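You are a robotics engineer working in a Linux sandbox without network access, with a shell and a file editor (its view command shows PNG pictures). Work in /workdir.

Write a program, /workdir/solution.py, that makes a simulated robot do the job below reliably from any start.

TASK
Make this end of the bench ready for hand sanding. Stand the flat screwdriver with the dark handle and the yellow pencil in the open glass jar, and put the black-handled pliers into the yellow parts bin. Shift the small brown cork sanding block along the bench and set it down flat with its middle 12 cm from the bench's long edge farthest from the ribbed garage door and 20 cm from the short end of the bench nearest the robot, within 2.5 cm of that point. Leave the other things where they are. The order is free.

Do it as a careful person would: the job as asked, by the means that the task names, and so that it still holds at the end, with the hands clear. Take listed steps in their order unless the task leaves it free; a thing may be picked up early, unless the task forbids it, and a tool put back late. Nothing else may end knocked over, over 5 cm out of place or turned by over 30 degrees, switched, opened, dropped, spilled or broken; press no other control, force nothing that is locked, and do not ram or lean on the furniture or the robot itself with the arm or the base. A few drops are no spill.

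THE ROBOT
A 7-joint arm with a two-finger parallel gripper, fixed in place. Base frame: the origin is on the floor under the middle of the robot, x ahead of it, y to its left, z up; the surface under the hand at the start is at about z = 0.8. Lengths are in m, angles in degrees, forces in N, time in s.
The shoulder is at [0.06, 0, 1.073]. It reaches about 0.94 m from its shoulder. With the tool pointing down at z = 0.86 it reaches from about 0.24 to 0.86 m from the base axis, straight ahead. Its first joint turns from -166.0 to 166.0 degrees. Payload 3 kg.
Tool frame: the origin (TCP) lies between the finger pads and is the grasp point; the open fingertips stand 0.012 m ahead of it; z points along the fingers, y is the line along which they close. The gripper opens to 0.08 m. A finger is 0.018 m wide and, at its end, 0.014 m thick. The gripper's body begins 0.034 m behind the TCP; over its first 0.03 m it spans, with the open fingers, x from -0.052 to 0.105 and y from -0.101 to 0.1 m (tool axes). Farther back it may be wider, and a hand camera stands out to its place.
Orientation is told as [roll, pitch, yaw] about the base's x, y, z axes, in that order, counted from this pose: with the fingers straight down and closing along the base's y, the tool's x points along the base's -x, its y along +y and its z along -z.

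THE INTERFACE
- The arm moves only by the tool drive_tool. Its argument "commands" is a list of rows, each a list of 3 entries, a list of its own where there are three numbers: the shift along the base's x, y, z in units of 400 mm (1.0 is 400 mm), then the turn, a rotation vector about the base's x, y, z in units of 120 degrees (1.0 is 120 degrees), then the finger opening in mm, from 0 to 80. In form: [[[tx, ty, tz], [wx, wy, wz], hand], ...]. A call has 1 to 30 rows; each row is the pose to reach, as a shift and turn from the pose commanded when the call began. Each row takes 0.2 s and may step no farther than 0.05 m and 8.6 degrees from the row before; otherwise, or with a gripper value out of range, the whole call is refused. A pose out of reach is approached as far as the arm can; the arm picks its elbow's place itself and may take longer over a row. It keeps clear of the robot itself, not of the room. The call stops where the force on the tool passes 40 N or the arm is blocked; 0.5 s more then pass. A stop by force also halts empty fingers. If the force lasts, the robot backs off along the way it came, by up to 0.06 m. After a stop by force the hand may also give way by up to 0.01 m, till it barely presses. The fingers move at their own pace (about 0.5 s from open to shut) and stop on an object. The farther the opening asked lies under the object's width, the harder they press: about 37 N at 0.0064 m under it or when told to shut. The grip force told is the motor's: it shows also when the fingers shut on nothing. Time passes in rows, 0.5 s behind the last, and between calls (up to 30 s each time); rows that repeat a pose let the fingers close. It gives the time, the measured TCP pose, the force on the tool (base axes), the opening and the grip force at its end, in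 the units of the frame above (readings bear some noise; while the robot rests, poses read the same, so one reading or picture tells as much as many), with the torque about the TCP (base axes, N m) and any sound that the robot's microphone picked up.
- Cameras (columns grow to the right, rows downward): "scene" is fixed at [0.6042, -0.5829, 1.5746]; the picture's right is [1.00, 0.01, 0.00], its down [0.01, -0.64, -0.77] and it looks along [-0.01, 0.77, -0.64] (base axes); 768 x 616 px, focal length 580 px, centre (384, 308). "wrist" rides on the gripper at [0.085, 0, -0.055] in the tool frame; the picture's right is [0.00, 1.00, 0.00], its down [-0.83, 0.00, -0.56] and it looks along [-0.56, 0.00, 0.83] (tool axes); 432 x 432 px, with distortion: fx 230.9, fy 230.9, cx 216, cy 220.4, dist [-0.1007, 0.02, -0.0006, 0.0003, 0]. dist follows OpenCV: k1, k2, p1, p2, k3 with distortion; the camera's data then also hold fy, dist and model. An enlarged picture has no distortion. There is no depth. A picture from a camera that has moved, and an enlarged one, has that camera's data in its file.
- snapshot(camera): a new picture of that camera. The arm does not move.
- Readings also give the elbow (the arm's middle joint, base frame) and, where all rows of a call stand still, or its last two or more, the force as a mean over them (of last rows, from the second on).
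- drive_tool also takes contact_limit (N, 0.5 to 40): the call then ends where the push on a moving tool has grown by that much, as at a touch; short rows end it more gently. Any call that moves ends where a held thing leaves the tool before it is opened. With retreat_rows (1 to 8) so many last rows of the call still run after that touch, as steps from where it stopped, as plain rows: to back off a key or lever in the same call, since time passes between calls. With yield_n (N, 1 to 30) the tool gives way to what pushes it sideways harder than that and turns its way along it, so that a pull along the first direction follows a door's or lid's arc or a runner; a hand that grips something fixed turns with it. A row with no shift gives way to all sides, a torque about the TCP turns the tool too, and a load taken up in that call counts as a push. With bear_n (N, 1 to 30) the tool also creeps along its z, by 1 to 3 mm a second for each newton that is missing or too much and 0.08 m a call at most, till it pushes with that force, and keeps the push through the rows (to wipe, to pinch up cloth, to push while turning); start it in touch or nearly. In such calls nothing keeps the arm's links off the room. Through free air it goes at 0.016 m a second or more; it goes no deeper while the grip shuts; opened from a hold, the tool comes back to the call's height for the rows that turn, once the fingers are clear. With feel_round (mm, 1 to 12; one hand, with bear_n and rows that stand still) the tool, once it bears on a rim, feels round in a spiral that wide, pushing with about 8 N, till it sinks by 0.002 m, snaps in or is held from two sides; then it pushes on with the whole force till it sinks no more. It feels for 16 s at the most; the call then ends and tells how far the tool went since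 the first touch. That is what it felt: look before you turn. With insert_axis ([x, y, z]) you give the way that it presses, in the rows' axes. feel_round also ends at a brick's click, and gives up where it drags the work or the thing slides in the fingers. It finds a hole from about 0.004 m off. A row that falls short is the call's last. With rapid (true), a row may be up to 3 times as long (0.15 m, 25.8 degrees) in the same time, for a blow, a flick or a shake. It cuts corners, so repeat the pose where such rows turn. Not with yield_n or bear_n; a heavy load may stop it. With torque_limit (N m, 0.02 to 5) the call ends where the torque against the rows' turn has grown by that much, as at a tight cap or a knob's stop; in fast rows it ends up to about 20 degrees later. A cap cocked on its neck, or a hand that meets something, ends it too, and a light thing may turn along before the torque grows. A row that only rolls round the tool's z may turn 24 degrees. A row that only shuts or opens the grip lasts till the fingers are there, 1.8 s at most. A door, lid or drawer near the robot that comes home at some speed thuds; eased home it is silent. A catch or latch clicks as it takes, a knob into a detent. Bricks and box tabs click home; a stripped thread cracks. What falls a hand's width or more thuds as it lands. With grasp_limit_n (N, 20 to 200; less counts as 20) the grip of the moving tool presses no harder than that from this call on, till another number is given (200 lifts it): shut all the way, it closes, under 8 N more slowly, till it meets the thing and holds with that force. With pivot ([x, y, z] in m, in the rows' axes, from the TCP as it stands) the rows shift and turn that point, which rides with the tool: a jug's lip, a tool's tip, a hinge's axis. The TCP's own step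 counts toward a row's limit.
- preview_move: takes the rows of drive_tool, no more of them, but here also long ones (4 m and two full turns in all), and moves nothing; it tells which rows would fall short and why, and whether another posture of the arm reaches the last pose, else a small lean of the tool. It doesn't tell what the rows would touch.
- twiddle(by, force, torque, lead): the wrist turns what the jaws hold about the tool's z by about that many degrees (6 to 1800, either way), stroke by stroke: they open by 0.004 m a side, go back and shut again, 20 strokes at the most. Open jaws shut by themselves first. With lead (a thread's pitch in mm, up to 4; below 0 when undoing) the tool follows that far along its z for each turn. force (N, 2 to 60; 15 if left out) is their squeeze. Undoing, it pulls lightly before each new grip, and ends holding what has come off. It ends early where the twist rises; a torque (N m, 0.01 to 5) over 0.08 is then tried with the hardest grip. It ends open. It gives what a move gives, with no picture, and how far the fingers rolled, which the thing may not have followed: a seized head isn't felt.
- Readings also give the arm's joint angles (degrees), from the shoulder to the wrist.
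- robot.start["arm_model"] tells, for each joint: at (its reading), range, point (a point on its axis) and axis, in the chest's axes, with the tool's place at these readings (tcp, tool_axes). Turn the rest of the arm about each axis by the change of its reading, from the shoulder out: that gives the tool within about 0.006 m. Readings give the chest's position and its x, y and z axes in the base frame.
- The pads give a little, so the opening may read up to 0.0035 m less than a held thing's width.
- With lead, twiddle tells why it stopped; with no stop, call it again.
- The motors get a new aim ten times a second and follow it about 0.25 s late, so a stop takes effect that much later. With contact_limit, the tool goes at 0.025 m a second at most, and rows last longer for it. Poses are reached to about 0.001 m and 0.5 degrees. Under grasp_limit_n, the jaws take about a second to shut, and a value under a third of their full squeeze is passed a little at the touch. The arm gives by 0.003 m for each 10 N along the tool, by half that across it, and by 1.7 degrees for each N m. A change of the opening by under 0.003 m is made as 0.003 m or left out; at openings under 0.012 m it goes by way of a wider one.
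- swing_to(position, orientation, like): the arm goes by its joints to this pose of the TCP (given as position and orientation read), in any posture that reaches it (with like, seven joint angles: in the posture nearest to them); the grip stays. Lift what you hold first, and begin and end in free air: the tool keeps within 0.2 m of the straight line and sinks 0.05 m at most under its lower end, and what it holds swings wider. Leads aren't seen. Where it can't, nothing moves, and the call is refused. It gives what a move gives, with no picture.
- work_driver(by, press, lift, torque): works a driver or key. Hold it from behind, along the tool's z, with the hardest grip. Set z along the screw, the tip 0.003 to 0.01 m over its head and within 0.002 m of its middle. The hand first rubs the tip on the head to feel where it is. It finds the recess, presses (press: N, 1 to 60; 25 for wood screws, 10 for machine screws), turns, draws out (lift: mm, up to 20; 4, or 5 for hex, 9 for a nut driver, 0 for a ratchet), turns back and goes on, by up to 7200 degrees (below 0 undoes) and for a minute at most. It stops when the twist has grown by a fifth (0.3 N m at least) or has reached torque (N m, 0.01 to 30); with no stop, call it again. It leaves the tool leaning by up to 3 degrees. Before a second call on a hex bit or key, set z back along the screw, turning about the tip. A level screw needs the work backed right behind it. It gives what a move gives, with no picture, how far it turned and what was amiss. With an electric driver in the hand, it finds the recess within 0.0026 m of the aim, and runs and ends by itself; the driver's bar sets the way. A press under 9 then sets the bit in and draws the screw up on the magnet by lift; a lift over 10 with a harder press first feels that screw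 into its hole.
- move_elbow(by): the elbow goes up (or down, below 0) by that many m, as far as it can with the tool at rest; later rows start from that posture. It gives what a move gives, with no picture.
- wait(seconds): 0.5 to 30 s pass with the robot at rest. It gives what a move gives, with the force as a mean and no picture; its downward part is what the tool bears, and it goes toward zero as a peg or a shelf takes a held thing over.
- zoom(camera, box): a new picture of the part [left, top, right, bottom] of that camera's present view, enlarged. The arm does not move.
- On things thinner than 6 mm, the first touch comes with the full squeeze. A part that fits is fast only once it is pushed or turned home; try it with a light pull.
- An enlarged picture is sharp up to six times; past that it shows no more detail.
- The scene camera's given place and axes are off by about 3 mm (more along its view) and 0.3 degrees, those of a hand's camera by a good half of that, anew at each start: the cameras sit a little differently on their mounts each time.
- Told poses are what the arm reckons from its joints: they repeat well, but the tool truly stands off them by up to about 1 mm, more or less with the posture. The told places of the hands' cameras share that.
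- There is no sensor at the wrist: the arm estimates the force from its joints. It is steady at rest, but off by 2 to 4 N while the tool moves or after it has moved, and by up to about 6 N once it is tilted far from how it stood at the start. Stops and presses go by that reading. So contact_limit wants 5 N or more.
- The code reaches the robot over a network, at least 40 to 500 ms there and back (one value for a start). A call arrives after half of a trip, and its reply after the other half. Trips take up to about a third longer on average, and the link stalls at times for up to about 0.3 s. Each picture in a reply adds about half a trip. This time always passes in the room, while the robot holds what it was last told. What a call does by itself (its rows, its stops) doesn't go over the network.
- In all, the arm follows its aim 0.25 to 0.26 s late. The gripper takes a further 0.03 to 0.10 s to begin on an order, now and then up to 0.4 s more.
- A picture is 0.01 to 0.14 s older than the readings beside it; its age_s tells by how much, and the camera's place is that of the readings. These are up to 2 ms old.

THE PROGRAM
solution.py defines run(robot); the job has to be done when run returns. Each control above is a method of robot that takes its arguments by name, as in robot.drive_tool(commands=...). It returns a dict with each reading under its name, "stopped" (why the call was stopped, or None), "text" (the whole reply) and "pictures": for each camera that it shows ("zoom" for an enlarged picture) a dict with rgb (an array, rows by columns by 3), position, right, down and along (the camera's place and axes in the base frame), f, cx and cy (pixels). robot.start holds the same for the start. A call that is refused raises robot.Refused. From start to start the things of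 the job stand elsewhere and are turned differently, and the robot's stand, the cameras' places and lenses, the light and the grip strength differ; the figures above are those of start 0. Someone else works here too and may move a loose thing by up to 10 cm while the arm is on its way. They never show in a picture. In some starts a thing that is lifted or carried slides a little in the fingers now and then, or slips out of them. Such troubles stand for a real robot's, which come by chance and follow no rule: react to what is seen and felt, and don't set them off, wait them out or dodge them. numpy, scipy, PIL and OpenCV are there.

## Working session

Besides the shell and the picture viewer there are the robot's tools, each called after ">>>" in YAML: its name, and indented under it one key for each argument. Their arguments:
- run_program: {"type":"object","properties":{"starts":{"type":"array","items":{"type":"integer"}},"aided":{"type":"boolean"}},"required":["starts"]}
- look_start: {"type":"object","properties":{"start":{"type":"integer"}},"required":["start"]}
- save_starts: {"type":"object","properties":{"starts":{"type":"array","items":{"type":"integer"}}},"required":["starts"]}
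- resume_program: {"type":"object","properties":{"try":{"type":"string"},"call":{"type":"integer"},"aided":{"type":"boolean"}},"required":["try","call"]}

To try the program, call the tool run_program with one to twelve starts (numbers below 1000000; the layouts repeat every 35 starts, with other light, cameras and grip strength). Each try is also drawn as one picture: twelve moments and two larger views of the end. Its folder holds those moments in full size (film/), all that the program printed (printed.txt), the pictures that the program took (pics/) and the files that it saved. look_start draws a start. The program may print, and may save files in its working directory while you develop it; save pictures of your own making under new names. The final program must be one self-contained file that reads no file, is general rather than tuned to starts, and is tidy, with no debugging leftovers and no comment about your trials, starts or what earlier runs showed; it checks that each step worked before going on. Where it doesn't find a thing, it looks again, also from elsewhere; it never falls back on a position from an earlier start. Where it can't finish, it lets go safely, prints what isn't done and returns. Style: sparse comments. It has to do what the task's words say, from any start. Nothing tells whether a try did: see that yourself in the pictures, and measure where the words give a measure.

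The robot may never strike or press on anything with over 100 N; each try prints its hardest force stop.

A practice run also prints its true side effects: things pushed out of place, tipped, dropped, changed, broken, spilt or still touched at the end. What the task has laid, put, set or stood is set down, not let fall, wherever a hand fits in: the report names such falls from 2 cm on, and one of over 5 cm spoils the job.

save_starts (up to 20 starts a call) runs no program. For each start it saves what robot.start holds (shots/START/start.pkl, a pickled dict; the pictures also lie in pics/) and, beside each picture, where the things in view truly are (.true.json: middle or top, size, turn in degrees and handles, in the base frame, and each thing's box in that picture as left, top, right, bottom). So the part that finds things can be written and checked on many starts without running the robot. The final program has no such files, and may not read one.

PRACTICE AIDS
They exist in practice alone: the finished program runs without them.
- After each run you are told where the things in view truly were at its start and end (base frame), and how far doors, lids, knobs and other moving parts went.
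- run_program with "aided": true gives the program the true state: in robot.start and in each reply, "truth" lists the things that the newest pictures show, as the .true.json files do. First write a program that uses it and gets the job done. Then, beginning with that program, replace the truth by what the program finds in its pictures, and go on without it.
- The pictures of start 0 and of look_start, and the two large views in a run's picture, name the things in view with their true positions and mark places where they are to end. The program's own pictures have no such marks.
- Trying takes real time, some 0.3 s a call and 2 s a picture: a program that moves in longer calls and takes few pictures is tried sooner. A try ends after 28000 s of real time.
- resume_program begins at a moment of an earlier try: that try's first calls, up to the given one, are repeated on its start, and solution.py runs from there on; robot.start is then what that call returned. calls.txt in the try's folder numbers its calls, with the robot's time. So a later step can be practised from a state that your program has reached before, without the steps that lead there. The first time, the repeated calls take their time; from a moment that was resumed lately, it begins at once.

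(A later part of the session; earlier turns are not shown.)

View /workdir/v1.png

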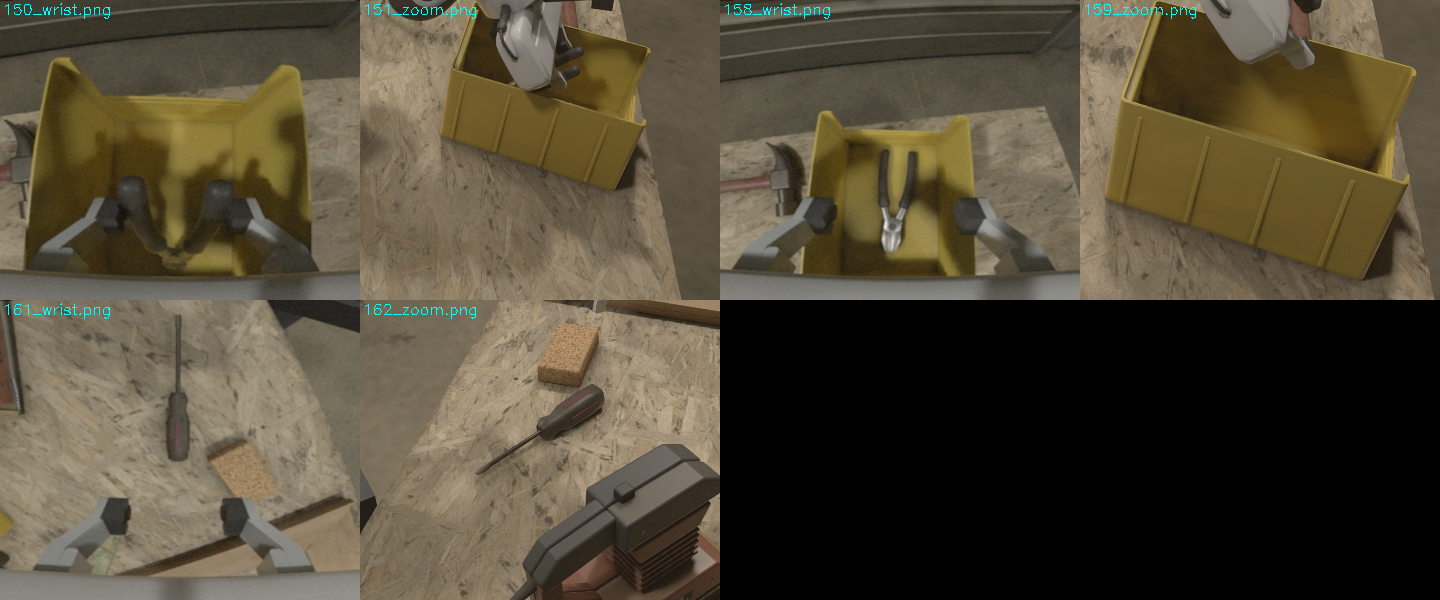

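>>> run_program:
  starts: [199,200,201,202,203,204,205,206]
  aided: true

```text
start 199: the program ran to its end; ended at 255 s after 113 calls; force stops 0; side effects: pliers was let fall 2 cm into its place; picture: runs/082_start199/film.png
truly, at the start (base frame, m): flat screwdriver middle [0.491, 0.094, 0.813], turned -78.0 degrees; brush jar middle [0.585, 0.444, 0.879], turned -124.0 degrees; pencil middle [0.551, 0.211, 0.804], turned -32.0 degrees; pliers middle [0.576, -0.107, 0.808], turned -64.0 degrees; parts bin middle [0.831, 0.39, 0.862], turned 143.0 degrees; sanding block middle [0.359, 0.241, 0.815], turned -45.0 degrees; bench top top [0.057, 0.891, 0.8], turned -45.0 degrees; long mitred rail middle [0.352, 0.445, 0.819], turned 43.0 degrees
truly, at the end (base frame, m): flat screwdriver middle [0.394, 0.214, 0.847], turned 169.0 degrees; brush jar middle [0.585, 0.444, 0.879], turned -124.0 degrees; pencil middle [0.43, 0.477, 0.83], turned 119.0 degrees; pliers middle [0.326, 0.353, 0.834], turned 82.0 degrees; parts bin middle [0.831, 0.39, 0.862], turned 143.0 degrees; sanding block middle [0.359, 0.241, 0.815], turned -45.0 degrees; bench top top [0.057, 0.891, 0.8], turned -45.0 degrees; claw hammer middle [0.719, 0.701, 0.813], turned -45.0 degrees; long mitred rail middle [0.352, 0.445, 0.819], turned 43.0 degrees
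truly, parts that move: front paper clamp turns from 0 (shut) to 70 (open) degrees: -0 at the start, -0 to -0 on the way, -0 at the end; sheet sander switch slides from 0 (shut) to 10 (open) mm: 0 at the start, 0 to 0 on the way, 0 at the end; rear paper clamp turns from 0 (shut) to 70 (open) degrees: -0 at the start, -0 to -0 on the way, -0 at the end

start 200: the program ran to its end; ended at 274 s after 108 calls; force stops 0; side effects: pliers was let fall 2 cm into its place; picture: runs/082_start200/film.png
truly, at the start (base frame, m): flat screwdriver middle [0.279, 0.377, 0.813], turned -78.0 degrees; brush jar middle [0.396, 0.774, 0.879], turned -133.0 degrees; pencil middle [0.339, 0.494, 0.804], turned -32.0 degrees; pliers middle [0.334, 0.179, 0.808], turned 38.0 degrees; parts bin middle [0.669, 0.664, 0.862], turned -36.0 degrees; sanding block middle [0.161, 0.584, 0.815], turned -45.0 degrees; sheet sander switch middle [0.561, 0.332, 0.969], slid to 0.0 (shut 0.0, open 0.01)
truly, at the end (base frame, m): flat screwdriver middle [0.153, 0.751, 0.839], turned -125.0 degrees; brush jar middle [0.396, 0.774, 0.879], turned -133.0 degrees; pencil middle [0.154, 0.569, 0.834], turned 16.0 degrees; pliers middle [0.023, 0.663, 0.834], turned 119.0 degrees; parts bin middle [0.669, 0.664, 0.862], turned -36.0 degrees; sanding block middle [0.161, 0.584, 0.815], turned -45.0 degrees; long mitred rail middle [0.14, 0.727, 0.819], turned 43.0 degrees
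truly, parts that move: sheet sander switch slides from 0 (shut) to 10 (open) mm: 0 at the start, 0 to 0 on the way, 0 at the end; front paper clamp turns from 0 (shut) to 70 (open) degrees: -0 at the start, -0 to -0 on the way, -0 at the end; rear paper clamp turns from 0 (shut) to 70 (open) degrees: -0 at the start, -0 to -0 on the way, -0 at the end

start 201: the program ran to its end; ended at 166 s after 61 calls; force stops 0; side effects: none; picture: runs/082_start201/film.png
truly, at the start (base frame, m): flat screwdriver middle [0.164, 0.569, 0.813], turned -123.0 degrees; brush jar middle [0.371, 0.764, 0.879], turned -33.0 degrees; pencil middle [0.289, 0.609, 0.804], turned -77.0 degrees; pliers middle [0.146, 0.343, 0.808], turned 90.0 degrees; parts bin middle [0.737, 0.528, 0.862], turned -121.0 degrees; sanding block middle [0.191, 0.778, 0.815], turned -90.0 degrees; bench top top [0.42, 1.44, 0.8], turned -90.0 degrees; sheet sander switch middle [0.331, 0.337, 0.969], slid to 0.0 (shut 0.0, open 0.01); sheet sander middle [0.325, 0.33, 0.883], turned 52.0 degrees; front paper clamp middle [0.381, 0.44, 0.819], turned to -0.0 degrees (shut 0.0, open 70.0); rear paper clamp middle [0.27, 0.297, 0.819], turned to -0.0 degrees (shut 0.0, open 70.0)
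truly, at the end (base frame, m): flat screwdriver middle [0.164, 0.569, 0.813], turned -123.0 degrees; brush jar middle [0.371, 0.764, 0.879], turned -33.0 degrees; pencil middle [0.289, 0.609, 0.804], turned -77.0 degrees; pliers middle [0.215, 0.864, 0.834], turned -121.0 degrees; parts bin middle [0.737, 0.528, 0.862], turned -121.0 degrees; sanding block middle [0.191, 0.778, 0.815], turned -90.0 degrees; bench top top [0.42, 1.44, 0.8], turned -90.0 degrees
truly, parts that move: sheet sander switch slides from 0 (shut) to 10 (open) mm: 0 at the start, 0 to 0 on the way, 0 at the end; front paper clamp turns from 0 (shut) to 70 (open) degrees: -0 at the start, -0 to -0 on the way, -0 at the end; rear paper clamp turns from 0 (shut) to 70 (open) degrees: -0 at the start, -0 to -0 on the way, -0 at the end

start 202: the program ran to its end; ended at 199 s after 89 calls; force stops 0; side effects: pencil on the floor; picture: runs/082_start202/film.png
truly, at the start (base frame, m): flat screwdriver middle [0.264, 0.569, 0.813], turned -123.0 degrees; brush jar middle [0.415, 0.79, 0.879], turned -156.0 degrees; pencil middle [0.389, 0.609, 0.804], turned -77.0 degrees; pliers middle [0.17, 0.293, 0.808], turned 23.0 degrees; parts bin middle [0.801, 0.5, 0.862], turned 113.0 degrees; sanding block middle [0.164, 0.762, 0.815], turned -90.0 degrees
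truly, at the end (base frame, m): flat screwdriver middle [0.319, 0.868, 0.826], turned 37.0 degrees; brush jar middle [0.415, 0.79, 0.879], turned -156.0 degrees; pliers middle [0.17, 0.293, 0.808], turned 23.0 degrees; parts bin middle [0.801, 0.5, 0.862], turned 113.0 degrees; sanding block middle [0.164, 0.762, 0.815], turned -90.0 degrees; long mitred rail middle [0.413, 0.915, 0.819], turned -2.0 degrees; sheet sander switch middle [0.431, 0.337, 0.969], slid to 0.0 (shut 0.0, open 0.01)
truly, parts that move: sheet sander switch slides from 0 (shut) to 10 (open) mm: 0 at the start, 0 to 0 on the way, 0 at the end; front paper clamp turns from 0 (shut) to 70 (open) degrees: -0 at the start, -0 to -0 on the way, -0 at the end; rear paper clamp turns from 0 (shut) to 70 (open) degrees: -0 at the start, -0 to -0 on the way, -0 at the end

start 203: the program ran to its end; ended at 244 s after 111 calls; force stops 0; side effects: none; picture: runs/082_start203/film.png
truly, at the start (base frame, m): flat screwdriver middle [0.138, 0.447, 0.813], turned -78.0 degrees; brush jar middle [0.307, 0.844, 0.879], turned -40.0 degrees; pencil middle [0.198, 0.564, 0.804], turned -32.0 degrees; pliers middle [0.26, 0.197, 0.808], turned -79.0 degrees; parts bin middle [0.559, 0.712, 0.862], turned -161.0 degrees; sanding block middle [0.011, 0.399, 0.815], turned -45.0 degrees; sheet sander switch middle [0.42, 0.402, 0.969], slid to 0.0 (shut 0.0, open 0.01); sheet sander middle [0.421, 0.393, 0.883], turned 97.0 degrees; front paper clamp middle [0.383, 0.51, 0.819], turned to -0.0 degrees (shut 0.0, open 70.0); rear paper clamp middle [0.405, 0.33, 0.819], turned to -0.0 degrees (shut 0.0, open 70.0)
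truly, at the end (base frame, m): flat screwdriver middle [0.061, 0.358, 0.843], turned -57.0 degrees; brush jar middle [0.307, 0.844, 0.879], turned -40.0 degrees; pencil middle [0.079, 0.869, 0.829], turned -3.0 degrees; pliers middle [-0.068, 0.752, 0.834], turned 96.0 degrees; parts bin middle [0.559, 0.712, 0.862], turned -161.0 degrees; sanding block middle [0.011, 0.399, 0.815], turned -45.0 degrees; bench top top [-0.297, 1.245, 0.8], turned -45.0 degrees; long mitred rail middle [-0.002, 0.798, 0.819], turned 43.0 degrees
truly, parts that move: sheet sander switch slides from 0 (shut) to 10 (open) mm: 0 at the start, 0 to 0 on the way, 0 at the end; front paper clamp turns from 0 (shut) to 70 (open) degrees: -0 at the start, -0 to -0 on the way, -0 at the end; rear paper clamp turns from 0 (shut) to 70 (open) degrees: -0 at the start, -0 to -0 on the way, -0 at the end

start 204: the program ran to its end; ended at 199 s after 71 calls; force stops 0; side effects: none; picture: runs/082_start204/film.png
truly, at the start (base frame, m): flat screwdriver middle [0.518, 0.428, 0.813], turned -168.0 degrees; brush jar middle [0.769, 0.45, 0.879], turned -101.0 degrees; pencil middle [0.635, 0.368, 0.804], turned -122.0 degrees; pliers middle [0.217, 0.327, 0.808], turned 42.0 degrees; parts bin middle [0.8, 0.035, 0.862], turned -59.0 degrees; sanding block middle [0.581, 0.639, 0.815], turned -135.0 degrees; bench top top [1.315, 0.863, 0.8], turned -135.0 degrees
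truly, at the end (base frame, m): flat screwdriver middle [0.518, 0.428, 0.813], turned -168.0 degrees; brush jar middle [0.769, 0.45, 0.879], turned -101.0 degrees; pencil middle [0.635, 0.368, 0.804], turned -122.0 degrees; pliers middle [0.624, 0.653, 0.838], turned 47.0 degrees; parts bin middle [0.8, 0.035, 0.862], turned -59.0 degrees; sanding block middle [0.579, 0.639, 0.815], turned -134.0 degrees; bench top top [1.315, 0.863, 0.8], turned -135.0 degrees; long mitred rail middle [0.869, 0.567, 0.819], turned -47.0 degrees; sheet sander switch middle [0.473, 0.146, 0.969], slid to 0.0 (shut 0.0, open 0.01)
truly, parts that move: sheet sander switch slides from 0 (shut) to 10 (open) mm: 0 at the start, 0 to 0 on the way, 0 at the end; front paper clamp turns from 0 (shut) to 70 (open) degrees: -0 at the start, -0 to -0 on the way, -0 at the end; rear paper clamp turns from 0 (shut) to 70 (open) degrees: -0 at the start, -0 to -0 on the way, -0 at the end

start 205: the program ran to its end; ended at 361 s after 124 calls; force stops 0; side effects: pencil on the floor; pencil was dropped, not set down; pliers was let fall 2 cm into its place; picture: runs/082_start205/film.png
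truly, at the start (base frame, m): flat screwdriver middle [0.569, 0.236, 0.813], turned 147.0 degrees; brush jar middle [0.743, -0.174, 0.879], turned -123.0 degrees; pencil middle [0.609, 0.111, 0.804], turned -167.0 degrees; pliers middle [0.325, 0.365, 0.808], turned -21.0 degrees; parts bin middle [0.382, -0.219, 0.862], turned -6.0 degrees; sanding block middle [0.592, 0.369, 0.815], turned -180.0 degrees; bench top top [1.44, -0.02, 0.8], turned -180.0 degrees; sheet sander switch middle [0.337, 0.069, 0.969], slid to 0.0 (shut 0.0, open 0.01)
truly, at the end (base frame, m): flat screwdriver middle [0.937, 0.256, 0.839], turned 23.0 degrees; brush jar middle [0.743, -0.174, 0.879], turned -123.0 degrees; pliers middle [0.935, -0.01, 0.834], turned -7.0 degrees; parts bin middle [0.382, -0.219, 0.862], turned -6.0 degrees; sanding block middle [0.592, 0.369, 0.815], turned -180.0 degrees; sheet sander switch middle [0.337, 0.069, 0.969], slid to 0.0 (shut 0.0, open 0.01); sheet sander middle [0.33, 0.075, 0.883], turned -38.0 degrees; front paper clamp middle [0.44, 0.019, 0.819], turned to -0.0 degrees (shut 0.0, open 70.0)
truly, parts that move: sheet sander switch slides from 0 (shut) to 10 (open) mm: 0 at the start, 0 to 0 on the way, 0 at the end; front paper clamp turns from 0 (shut) to 70 (open) degrees: -0 at the start, -0 to -0 on the way, -0 at the end; rear paper clamp turns from 0 (shut) to 70 (open) degrees: -0 at the start, -0 to -0 on the way, -0 at the end

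start 206: the program crashed; ended at 286 s after 117 calls; force stops 0; side effects: pliers was let fall 2 cm into its place; picture: runs/082_start206/film.png
truly, at the start (base frame, m): flat screwdriver middle [0.114, 0.619, 0.813], turned -123.0 degrees; brush jar middle [0.384, 0.802, 0.879], turned 41.0 degrees; pencil middle [0.239, 0.659, 0.804], turned -77.0 degrees; pliers middle [0.062, 0.381, 0.808], turned -105.0 degrees; parts bin middle [0.667, 0.503, 0.862], turned -20.0 degrees; sanding block middle [0.232, 0.821, 0.815], turned -90.0 degrees; sheet sander switch middle [0.281, 0.387, 0.969], slid to 0.0 (shut 0.0, open 0.01); sheet sander middle [0.275, 0.38, 0.883], turned 52.0 degrees; front paper clamp middle [0.331, 0.49, 0.819], turned to -0.0 degrees (shut 0.0, open 70.0); rear paper clamp middle [0.22, 0.347, 0.819], turned to -0.0 degrees (shut 0.0, open 70.0)
truly, at the end (base frame, m): flat screwdriver middle [0.107, 0.58, 0.813], turned -126.0 degrees; brush jar middle [0.384, 0.802, 0.879], turned 41.0 degrees; pencil middle [0.222, 0.797, 0.834], turned 179.0 degrees; pliers middle [0.174, 0.947, 0.834], turned 71.0 degrees; parts bin middle [0.667, 0.503, 0.862], turned -20.0 degrees; sanding block middle [0.232, 0.821, 0.815], turned -90.0 degrees; sheet sander switch middle [0.281, 0.387, 0.969], slid to 0.0 (shut 0.0, open 0.01)
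truly, parts that move: sheet sander switch slides from 0 (shut) to 10 (open) mm: 0 at the start, 0 to 0 on the way, 0 at the end; front paper clamp turns from 0 (shut) to 70 (open) degrees: -0 at the start, -0 to -0 on the way, -0 at the end; rear paper clamp turns from 0 (shut) to 70 (open) degrees: -0 at the start, -0 to -0 on the way, -0 at the end
setup screwdriver the screwdriver slipped out of the fingers
Traceback (most recent call last):
  File "solution.py", line 2129, in run
    pickle.dump(dict(pics=PICS,states=STATES,goal=job.goal,bench=job.planner.bench,cams={k:(c.error,c.bench_colour) for k,c in job.eyes.cameras.items()},start={k:v for k,v in robot.start.items() if k!='pictures'}),open('pics.pkl','wb'))
    ~~~~~~~~~~~^^^^^^^^^^^^^^^^^^^^^^^^^^^^^^^^^^^^^^^^^^^^^^^^^^^^^^^^^^^^^^^^^^^^^^^^^^^^^^^^^^^^^^^^^^^^^^^^^^^^^^^^^^^^^^^^^^^^^^^^^^^^^^^^^^^^^^^^^^^^^^^^^^^^^^^^^^^^^^^^^^^^^^^^^^^^^^^^^^^^^^^^^^^^^^^^^^^^^^^^^^^^^^^^^^^^^^^^^^^^^
_pickle.PicklingError: Can't pickle <class '<run_path>.Slip'>: import of module '<run_path>' failed
```

```bash
cd /workdir && ./final.sh && cmp solution.py /tmp/solution_081.py && echo same_as_081; diff -r src /tmp/src_081 && echo src_same; wc -l src/*.py; cat final.sh build.sh
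```

```text
same_as_081
src_same
    99 src/a_head.py
   181 src/b_arm.py
   135 src/c_shapes.py
   446 src/d_plan.py
   155 src/e_view.py
   155 src/f_bench.py
   295 src/g_things.py
   556 src/h_job.py
  2022 total
#!/bin/bash
cd /workdir; python - <<'PY'
import glob,ast
s='\n\n\n'.join(open(f).read().strip('\n') for f in sorted(glob.glob('src/[a-y]_*.py')))+'\n'
ast.parse(s); open('solution.py','w').write(s)
PY
#!/bin/bash
cd /workdir; cat src/[a-y]_*.py dev/spy.py > solution.py; python -m pyflakes solution.py 2>/dev/null; python -c "import ast;ast.parse(open('solution.py').read())"
```

```bash
cd /workdir && cat src/h_job.py
```

```text
# ---------------------------------------------------------------- the job

class Eyes:
    def __init__(self, robot, arm):
        self.robot, self.arm = robot, arm
        self.cameras = {"scene": Camera(1.0), "wrist": Camera(0.6)}
        self.scene = self.snapshot("scene")

    def view(self, camera, picture):
        """A picture with the robot itself blanked out."""
        view, arm = View(picture, self.cameras[camera]), self.arm
        solids = [apply(arm.pose, part) for part in fingers(arm.opening) + [PALM]]
        if camera == "scene":
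            solids += arm.kinematics.solids(arm.joints) + [apply(arm.pose, part) for part in FITTINGS]
        view.hide(solids)
        return view

    def snapshot(self, camera):
        return self.view(camera, self.robot.snapshot(camera=camera)["pictures"][camera])

    def zoom(self, points, radius):
        """An enlarged scene picture of everything within the radius of the points."""
        pixels = self.scene.project(np.reshape(points, (-1, 1, 3)) + np.vstack([radius * circle(12), 0.16 * UP]))
        low, high = (np.nan_to_num(bound(pixels, (0, 1))).clip(0, self.scene.size) for bound in (np.min, np.max))
        size = self.scene.size * np.clip(((high - low) / self.scene.size).max(), 0.2, 1)
        low = np.clip((low + high - size) / 2, 0, self.scene.size - size)
        reply = self.robot.zoom(camera="scene", box=[int(value) for value in (*low, *(low + size))])
        return self.view("scene", reply["pictures"]["zoom"])

    def look(self, points, radius=0.24):
        return [self.snapshot("wrist"), self.zoom(points, radius)]


class Load:
    """A thing in the hand: where it lay, how it was taken, how it is held now and at what slope it stops sagging."""

    def __init__(self, name, origin, tool, width):
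        self.name, self.origin, self.width = name, origin, width
        hold = np.linalg.inv(origin) @ tool
        self.taken = self.hold = aligned(hold) if name in TOOLS else hold
        self.hang = 0.0

    def pose(self, tool):
        return tool @ np.linalg.inv(self.hold)

    def level(self):
        """The hold once the thing lies on the bench again."""
        return shift(pads_of(self.hold)[0] - pads_of(self.taken)[0]) @ self.taken

    def sag(self):
        return tilt_of(self.hold) - tilt_of(self.taken)

    def twist(self, opening):
        """The angle by which the pliers have rolled between the pads, told by how far the fingers have closed in."""
        narrowing = (self.name == "pliers") * (self.width - opening)
        return np.arccos(1 - narrowing / 0.041) if narrowing > 0.001 else 0.0

    def is_loose(self, opening):
        return self.twist(opening) > 0 or pads_of(self.hold)[2] > pads_of(self.taken)[2] + 0.005

    def touch_down(self, tool):
        """Take an early touch to mean that the nose of the pliers hangs lower than was seen."""
        lever, height = PLIERS.reach - pads_of(self.hold)[0], pads_of(tool)[2] - BENCH_Z
        if self.name == "pliers" and max(0.12, height - 0.02) < lever:
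            self.hold = swung(self.hold, np.arcsin(min(1, height / lever)) + np.arcsin(self.pose(tool)[2, 0]))

    def points(self):
        """The loaded hand in the tool frame, with room for the pliers' heavy head to swing down."""
        swing = (self.name == "pliers") * (PLIERS.reach + abs(pads_of(self.hold)[0]) - 0.035)
        return np.vstack([loaded_hand(self.name, self.hold), swing * circle(24)[:, [0, 2, 1]]])


def displacement(a, b):
    ends = [(-0.07, 0, 0), (0.07, 0, 0)]
    return np.linalg.norm(apply(a, ends) - apply(b, ends), axis=1).max()


class Job:
    def __init__(self, robot):
        self.setbacks = (Trouble, robot.Refused)
        self.arm = Arm(robot)
        self.eyes = Eyes(robot, self.arm)
        self.planner = Planner(self.arm.kinematics)
        self.things = self.planner.things
        self.goal = None
        self.load = None
        self.done = set()
        self.first_seen = {}
        self.proven = set()
        self.fallen = {}
        self.misses = []
        self.fresh_grips = []
        self.tours = 0

    # -- moving

    def move(self, poses, **options):
        stopped = self.arm.follow(poses, **options)
        if self.load and stopped:
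            self.arm.set_grip(0)
        if self.load and self.arm.opening < 0.0025:
            load, self.load = self.load, None
            self.fallen[load.name] = (load.pose(self.arm.pose)[:2, 3], self.tours)
            raise Slip(f"the {load.name} slipped out of the fingers")
        return stopped

    def route(self, goal):
        points = self.load.points() if self.load else hand_points(0.08)
        return self.planner.route(self.arm.aim, self.arm.joints, goal, points)

    def column(self, pose, start, end):
        return self.arm.kinematics.raised(pose, span(start, end, 0.02))

    def rise(self):
        foot = self.arm.aim
        height = self.route(foot)[0][0, 2, 3] - foot[2, 3]
        if height > 0.002:
            way = self.column(foot, 0, height)
            self.move(way[1:2], step=0.007)
            self.move(way[2:])

    def travel(self, goal):
        """Go up, and across to above the goal."""
        self.rise()
        path, joints = self.route(goal)
        stopped = self.move(path)
        if stopped == FELL_SHORT:
            self.move([shift(z=0.06) @ self.arm.aim])
            stopped = self.arm.swing(shift(z=0.06) @ path[-1], joints)
            if stopped is None or stopped == FELL_SHORT:
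                stopped = self.move(path[-1:])
        if stopped:
            self.planner.failures.append(goal)
            raise Trouble(f"the hand did not get to its place: {stopped}")
        self.arm.lift_elbow(joints)

    def descend(self, goal, height=0.0, contact_limit=8):
        """Go down to a height over the goal, unless something is in the way."""
        start = max(self.arm.aim[2, 3] - goal[2, 3], height)
        options = {"contact_limit": contact_limit} if contact_limit else {}
        return self.move(self.column(goal, start, height), **options)

    def lower(self, way, touches=3):
        """Go down to a way and feel along it; gives how far from its end the hand has stopped."""
        stopped = self.descend(way[0])
        curved = len(way) > 2 and apart(self.arm.pose, way[0])[0] < 0.03
        for touch in range(touches if curved else not stopped):
            passed = np.argmin(apart(self.arm.pose, way[:-1])[0])
            touched = self.move(way[passed + 1:], step=0.002, contact_limit=6 + 1.5 * touch)
            if not touched or apart(self.arm.pose, way[-1])[0] < 0.015:
                break
        return apart(self.arm.pose, way[-1])[0]

    # -- looking

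    def tour(self, bench):
        """Pictures of this end of the bench from four places; each tour has places of its own."""
        wobble = 0.05 * circle(5)[2 * self.tours % 5] * (self.tours > 0)
        spots = apply(bench, np.array([(0.17, 0.2, 0), (0.17, -0.18, 0), (0.5, -0.18, 0), (0.5, 0.2, 0)]) + wobble)
        bearings = self.arm.kinematics.bearing(spots)
        way = 1 if self.arm.kinematics.bearing(self.arm.pose[:3, 3]) < bearings.mean() else -1
        spots = spots[np.argsort(way * bearings)]
        rolls = np.radians([-50, 10, 70, 130])[::(-1) ** self.tours]
        self.tours += 1
        views = []
        for k, (spot, roll) in enumerate(zip(spots, rolls)):
            self.hover_over(spot, roll)
            views += self.eyes.look(spots[(k + 2) % 4], 0.26)
        return views

    def hover_over(self, spot, roll):
        pose = self.planner.viewpoint(spot, roll)
        if pose is None:
            return
        if self.arm.is_wound_up():
            self.arm.unwind(pose)
        with contextlib.suppress(Trouble):
            self.travel(pose)

    def find_door(self, views, bench):
        """The side of the bench on which the garage door is; looks down past both long edges until that is plain."""
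        looks = [(0.25, 0), (0.4, 1.6), (0.15, -0.8)]
        while not (side := door_side(views, bench)):
            if not looks:
                raise Trouble("could not make out the garage door")
            along, roll = looks.pop(0)
            for spot in apply(bench, [(along, -0.38, 0), (along, 0.38, 0)]):
                self.hover_over(spot, roll)
                views = views + [self.eyes.snapshot("wrist")]
        return side

    def measure_bench(self):
        views = [self.eyes.scene, self.eyes.snapshot("wrist")]
        bench = find_bench(views)
        for _ in range(3):
            views = views[:2] + views[2:][-8:] + self.tour(bench)
            before, bench = bench, find_bench(views)
            if apart(before, bench)[0] < 0.1:
                break
        side = self.find_door(views, bench)
        calibrate(views, bench)
        self.planner.bench = bench = fit_bench(views, bench)
        self.goal = apply(bench, [(GOAL_FROM_END, -side * (BENCH_WIDTH / 2 - GOAL_FROM_EDGE), 0)])[0]
        return views

    def survey(self):
        """Find everything that stands or lies on this end of the bench."""
        views = self.measure_bench() if self.goal is None else self.tour(self.planner.bench)
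        grid = Grid(self.planner.bench, (0, 0.9), (-BENCH_WIDTH / 2, BENCH_WIDTH / 2), 0.002)
        bare = bare_bench(views, grid)
        learn_colours(views, grid, bare)
        for name in PARTS:
            if name in TOOLS and name in self.done:
                continue
            finder = Finder(name, views, self.things)
            finds = [finder.search(self.planner.bench)]
            if name in self.things:
                finds.append(finder.fit(self.things[name]))
            if name in self.fallen:
                spot = np.linalg.inv(self.planner.bench) @ flat(*self.fallen[name][0])
                finds.append(finder.search(self.planner.bench, spot[:2, 3], 0.2))
            finds = [(pose, likeness) for pose, likeness in finds if pose is not None
                     and likeness > self.convincing(name, pose) and not self.is_lookalike(name, pose, likeness)]
            if finds:
                self.record(finder, max(finds, key=lambda found: found[1])[0])
                self.first_seen.setdefault(name, (views, self.things[name]))
            elif name in HELD_WIDTHS:
                self.things.pop(name, None)
        self.planner.mark_clutter(grid, bare)

    def record(self, finder, pose):
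        self.things[finder.name] = pose
        if finder.name == "pliers":
            self.planner.spread = finder.spread(pose)

    def convincing(self, name, pose):
        """The likeness that a find needs; less, tour by tour, where the thing fell, as it may lean on something."""
        if name not in self.fallen:
            return CONVINCING[name]
        spot, tours = self.fallen[name]
        near = np.linalg.norm(pose[:2, 3] - spot) < 0.2
        return CONVINCING[name] * np.clip(0.6 ** (near * (self.tours - tours - 1)), 0.4, 1)

    def is_lookalike(self, name, pose, likeness):
        """Whether the spot looked much the same when the thing was first found somewhere else."""
        views, first = self.first_seen.get(name, (None, pose))
        return apart(first, pose)[0] > 0.2 and Finder(name, views, {}).likeness(pose) > 0.45 * likeness

    def doubt(self, name):
        """Let a thing and its container be found anywhere again, unless handling has borne out the first find."""
        for thing in {name, CONTAINERS.get(name, name)} - self.proven:
            self.first_seen.pop(thing, None)

    def refresh(self, views, needed=None):
        """Bring the things near the hand up to date; gives how far the farthest has moved."""
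        moved = 0.0
        for name, known in list(self.things.items()):
            if name != needed and apart(known, self.arm.pose)[0] > 0.45:
                continue
            finder = Finder(name, [view for view in views if view.overlooks(known)], self.things)
            before, sight, enough = finder.likeness(known), finder.in_sight(known), self.convincing(name, known)
            if sight < 0.3 or (name != needed and before > enough * min(sight, 1)):
                continue
            pose, likeness = finder.track(self.planner.bench, known)
            distance = displacement(pose, known)
            if likeness > max(enough, before + 0.05 + 5 * min(distance, 0.02)):
                self.record(finder, pose)
                moved = max(moved, distance)
            elif name == needed and sight > 0.6 and max(likeness, before) < 0.6 * enough:
                if finder.best_part(known) < enough:
                    self.miss(name)
        return moved

    def miss(self, name):
        """Call for a search, unless searches keep finding the thing at this very spot."""
        self.misses.append(self.things[name])
        if (apart(self.things[name], np.array(self.misses))[0] < 0.01).sum() < 3:
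            raise Trouble(f"lost sight of the {name}")

    def recheck_hold(self, views):
        """See whether the held thing has turned or slid; gives by how much."""
        load, finder = self.load, Finder(self.load.name, views, {})
        before, sag, hang = load.pose(self.arm.pose), load.sag(), load.hang
        load.hold = finder.in_hand(self.arm.pose, load.hold, load.twist(self.arm.opening))
        if load.name == "pliers" and finder.is_absent(load.pose(self.arm.pose)):
            load.hold = swung(load.level(), np.pi / 2)  # swung right down, they are end on to the camera
        after = load.pose(self.arm.pose)
        slope = max(0.0, np.arcsin(-after[2, 0]))
        load.hang = slope if load.sag() > sag + PIVOT else min(hang, slope)
        return max(displacement(before, after), 0.1 * (hang - load.hang))

    def nose_gap(self):
        """How high the nose of the held pliers is over the bin's floor."""
        nose = self.load.pose(self.arm.pose) @ shift(PLIERS.reach)
        return max(0.0, nose[2, 3] - BENCH_Z - BIN_FLOOR - 0.003)

    def is_caught(self, views):
        """Whether the held tool has been swung aside, as by a rim, instead of reaching down into its container."""
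        self.recheck_hold(views)
        if self.load.name == "pliers":
            return self.nose_gap() > 0.025
        finder, pose = Finder(self.load.name, views, {}), self.load.pose(self.arm.pose)
        return finder.in_sight(pose) > 0.3 and finder.score(pose[None], 2)[0] < 0.05

    def evidence_inside(self, name, views):
        """How plainly the views show a tool in its container; 1 is just enough."""
        container = self.things[CONTAINERS[name]]
        if CONTAINERS[name] == "bin":
            return Finder("bin", views, self.things).dark_share(container) / SEEN_INSIDE[name]
        pose, plainness = Finder(name, views, {}).in_jar(container)
        if plainness > SEEN_INSIDE[name]:
            self.planner.standing[name] = np.linalg.inv(container) @ pose
        return plainness / SEEN_INSIDE[name]

    def confirm(self, name):
        """Look for a tool in its container, from other places if need be."""
        views = []
        for roll, needed in ((None, 1.5), (0, 1.2), (1.6, 1.0)):
            spot = self.things[CONTAINERS[name]][:3, 3]
            if roll is not None:
                self.hover_over(spot, roll)
            views += self.eyes.look(spot + 0.05 * UP, 0.16)
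            self.refresh(views[-2:])
            if self.evidence_inside(name, views) > needed:
                return
        raise Trouble(f"cannot see the {name} in the {CONTAINERS[name]}")

    # -- handling

    def take(self, name, choose):
        """Pick a thing up; choose gives a hold and places for it, and is asked again whenever things have moved."""
        self.arm.grip = OPEN_TO_TAKE[name]
        for _ in range(4):
            hold, places = choose()
            self.travel(self.things[name] @ hold)
            if self.approach(name, hold):
                break
        else:
            raise Stuck(f"could not get the fingers round the {name}")
        self.arm.set_grip(0)
        if not HELD_WIDTHS[name][0] < self.arm.opening < HELD_WIDTHS[name][1]:
            self.let_go(OPEN_TO_TAKE[name])
            self.planner.failures.append(self.things[name] @ hold)
            raise Stuck(f"the fingers did not close on the {name}")
        load = self.load = Load(name, self.things.pop(name), self.arm.pose, self.arm.opening)
        self.proven.add(name)
        self.fallen.pop(name, None)
        self.planner.standing.pop(name, None)
        if name == "pliers" and pads_of(load.hold)[0] < 0.03:
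            self.planner.spread = 0.0
        inside = self.planner.inward(name, load.origin, self.arm.aim)
        if inside is not None:
            self.move([shift(z=LOW_LIFT) @ self.arm.aim], step=0.007)
            self.move([inside], step=0.005, contact_limit=10)
        self.rise()
        if name == "block" and self.arm.opening < BLOCK_WIDTH + 0.001:
            load.taken = load.hold = aligned(load.hold)
        self.recheck_hold(self.eyes.look(self.arm.pose[:3, 3] - 0.1 * UP, 0.2))
        if places is None and self.fresh_grips.count(name) < 2 and load.is_loose(self.arm.opening):
            self.fresh_grips.append(name)
            raise Trouble(f"the {name} slid in the fingers, which calls for a fresh grip")
        return places

    def approach(self, name, hold):
        """Go down to a hold in stages, looking before and after each; False if the plan no longer fits."""
        def disturbed():
            return self.refresh(self.eyes.look(self.things[name][:3, 3]), name) > 0.008

        if disturbed():
            return False
        goal, slack = self.things[name] @ hold, 0.005 * (name in ("pencil", "pliers"))
        blocked = self.descend(goal, 0.06)
        if not blocked:
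            if disturbed():
                return False
            goal = self.things[name] @ hold
            heights = np.r_[0.012, span(0.002, -slack, 0.0004)]  # the fingertips meet the hard bench slowly
            blocked = self.lower(shift(z=heights) @ goal, touches=1) > slack + 0.004
        if blocked:
            if not disturbed():
                self.planner.failures.append(goal)
            return False
        if slack:
            self.move([shift(z=max(0.0008, goal[2, 3] - 0.002 - self.arm.pose[2, 3])) @ self.arm.pose])
        return not disturbed()

    def drag(self, name):
        """Draw a thing that the fingers cannot get hold of out into the open, bearing lightly on it."""
        hold, pull = self.planner.dragging(name)
        goal = self.things[name] @ hold
        self.arm.grip = 0
        self.travel(goal)
        if self.refresh(self.eyes.look(goal[:3, 3])) < 0.008 and self.lower(shift(z=[0.015, -0.004]) @ goal) < 0.036:
            pressed = shift(z=-0.002) @ self.arm.pose
            self.move([pressed])
            self.move([shift(*pull) @ pressed], step=0.004, contact_limit=20)
        self.rise()

    def let_go(self, opening):
        self.load = None
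        self.arm.set_grip(opening)
        self.rise()

    def bring(self, plan, needed=None):
        """Bring the held thing above the way that plan gives, until a fresh look finds little changed.

        plan is told whether it is asked for the first time, for then a look is sure to follow."""
        change = np.inf
        for looks_left in (3, 2, 1, 0):
            way = plan(np.isinf(change))
            self.travel(way[0])
            if change < 0.012 or not looks_left:
                break
            views = self.eyes.look([np.r_[way[0, :2, 3], BENCH_Z], self.arm.pose[:3, 3] - 0.1 * UP], 0.2)
            change = max(self.refresh(views, needed), self.recheck_hold(views))
            if change < 0.003:
                break
        return way

    def lay(self, places, cost):
        """Set the held thing down on the bench, at the best of the places."""
        load = self.load
        for _ in range(2):
            way = self.bring(lambda _: self.planner.laying(load.name, load.level(), load.sag(), places, cost))
            if self.lower(way, 8 if abs(load.sag()) > PIVOT else 3) < 0.035:
                break
            self.planner.failures.append(way[0])
            load.touch_down(self.arm.pose)
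        else:
            raise Trouble(f"something is in the way of setting the {load.name} down")
        self.things[load.name] = place = way[-2] @ np.linalg.inv(load.level())
        self.let_go(OPEN_TO_TAKE[load.name])
        self.refresh(self.eyes.look(place[:3, 3]), load.name)

    def leave_in_bin(self):
        """Let go of the pliers while their nose bears on the floor; the hand tips, as the rim may hold it up."""
        load = self.load
        self.move([shift(z=-self.nose_gap()) @ self.arm.pose], step=0.002, contact_limit=6)
        share, tip = span(0.1, 1, 0.1), RELEASE_TIP + min(0.05, self.nose_gap() / 0.12)
        poses = shift(z=-0.005 * share) @ load.pose(self.arm.pose) @ swung(load.hold, -tip * share)
        self.arm.open_on_the_way(poses, OPEN_TO_LEAVE["pliers"])

    def put_in(self):
        """Stand the held tool on the floor of its container and let go."""
        load, container = self.load, CONTAINERS[self.load.name]

        def plan(first):
            cost, way = self.planner.putting(load.name, load.hold, load.hang, may_sag=first)
            if np.isinf(cost) or abs(load.sag()) > np.radians(70):
                raise Trouble(f"found no way into the {container} with this hold")
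            return way

        for slack in (0.02, 0.03, 0.04):
            way = self.bring(plan, container)
            if container == "bin":
                over_rim = apply(way[0], hand_points(0.08))[:, 2].min() - BENCH_Z - BIN_HEIGHT
                self.descend(way[0], max(0.025, 0.02 - over_rim), contact_limit=None)
            left = self.lower(way)
            views = self.eyes.look(self.things[container][:3, 3])
            steady, caught = self.refresh(views, container) < 0.025, self.is_caught(views)
            if steady and left < slack and not caught:
                break
            if steady:
                self.planner.failures.append(way[0])
            if caught:
                raise Trouble(f"the {load.name} caught on the rim of the {container}")
        else:
            raise Trouble(f"the {load.name} did not go down into the {container}")
        self.proven.add(container)
        if container == "jar":
            self.planner.standing[load.name] = np.linalg.inv(self.things["jar"]) @ load.pose(self.arm.pose)
        else:
            self.leave_in_bin()
        self.let_go(OPEN_TO_LEAVE[load.name])

    def put_aside(self):
        """Set whatever is still in the hand down on the bench, and bring the hand clear."""
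        with contextlib.suppress(*self.setbacks):
            if self.load:
                self.lay(*self.planner.free_places(self.load.name, [self.load.origin[:3, 3], self.goal]))
        with contextlib.suppress(*self.setbacks):
            if self.load:
                back = self.load.origin @ self.load.taken
                self.travel(back)
                self.lower(shift(z=[0.02, -0.005]) @ back)
                self.let_go(OPEN_TO_TAKE[self.load.name])
        with contextlib.suppress(*self.setbacks):
            self.rise()

    def stow(self, name):
        for may_move in (True, True, False):
            places = self.take(name, lambda: self.planner.for_tool(name, self.goal, may_move))
            if places is None:
                break
            self.lay(*places)
        self.put_in()
        self.confirm(name)

    def shift_block(self):
        self.refresh(self.eyes.look(self.things["block"][:3, 3]), "block")
        for tolerance in (0.01, 0.012, 0.015, 0.02):
            off = np.linalg.norm((self.things["block"][:3, 3] - self.goal)[:2])
            if off < tolerance and "block" not in self.fallen:
                return
            self.lay(*self.take("block", lambda: self.planner.for_block(self.goal)))
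        raise Trouble("the block is not at its place")

    def attempt(self, name):
        for thing in [CONTAINERS.get(name, name)] + ["sander"] * (self.tours < 3):
            if thing not in self.things:
                raise Trouble(f"cannot find the {thing}")
        if name == "block":
            self.shift_block()
        elif name in self.things:
            self.done.discard("block")
            self.stow(name)
        else:
            self.confirm(name)

    def run(self):
        tries = dict.fromkeys(["pencil", "pliers", "screwdriver", "block"], 0)
        stuck, stale = dict.fromkeys(tries, 0), True
        while steps := [name for name in tries if name not in self.done and tries[name] < 8]:
            if "pencil" in steps and "screwdriver" in steps:
                steps.remove("screwdriver")  # its handle would bar the way into the jar
            name = min(steps, key=lambda name: tries[name] // 2 + 2.5 * (name == "block"))
            self.planner.margin = 0.011 if tries[name] < 2 else 0.005
            self.planner.end_holds = FIRM_HOLDS if 0 < tries[name] < 5 else END_HOLDS
            try:
                if self.load:
                    raise Trouble("the hand is not free")
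                if stale:
                    self.survey()
                    stale = False
                if stuck[name] >= 2 and name in self.things:
                    stuck[name] = 0
                    self.drag(name)
                    self.survey()
                self.attempt(name)
                self.done.add(name)
            except self.setbacks as trouble:
                print(f"{name}: {trouble}")
                tries[name] += 0.5 if isinstance(trouble, Slip) else 1
                stuck[name] = stuck[name] + 1 if isinstance(trouble, Stuck) else 0
                self.put_aside()
                self.doubt(name)
                stale = True
        for name in tries:
            if name not in self.done:
                print(f"Not done: the {name}.")


def run(robot):
    Job(robot).run()
```

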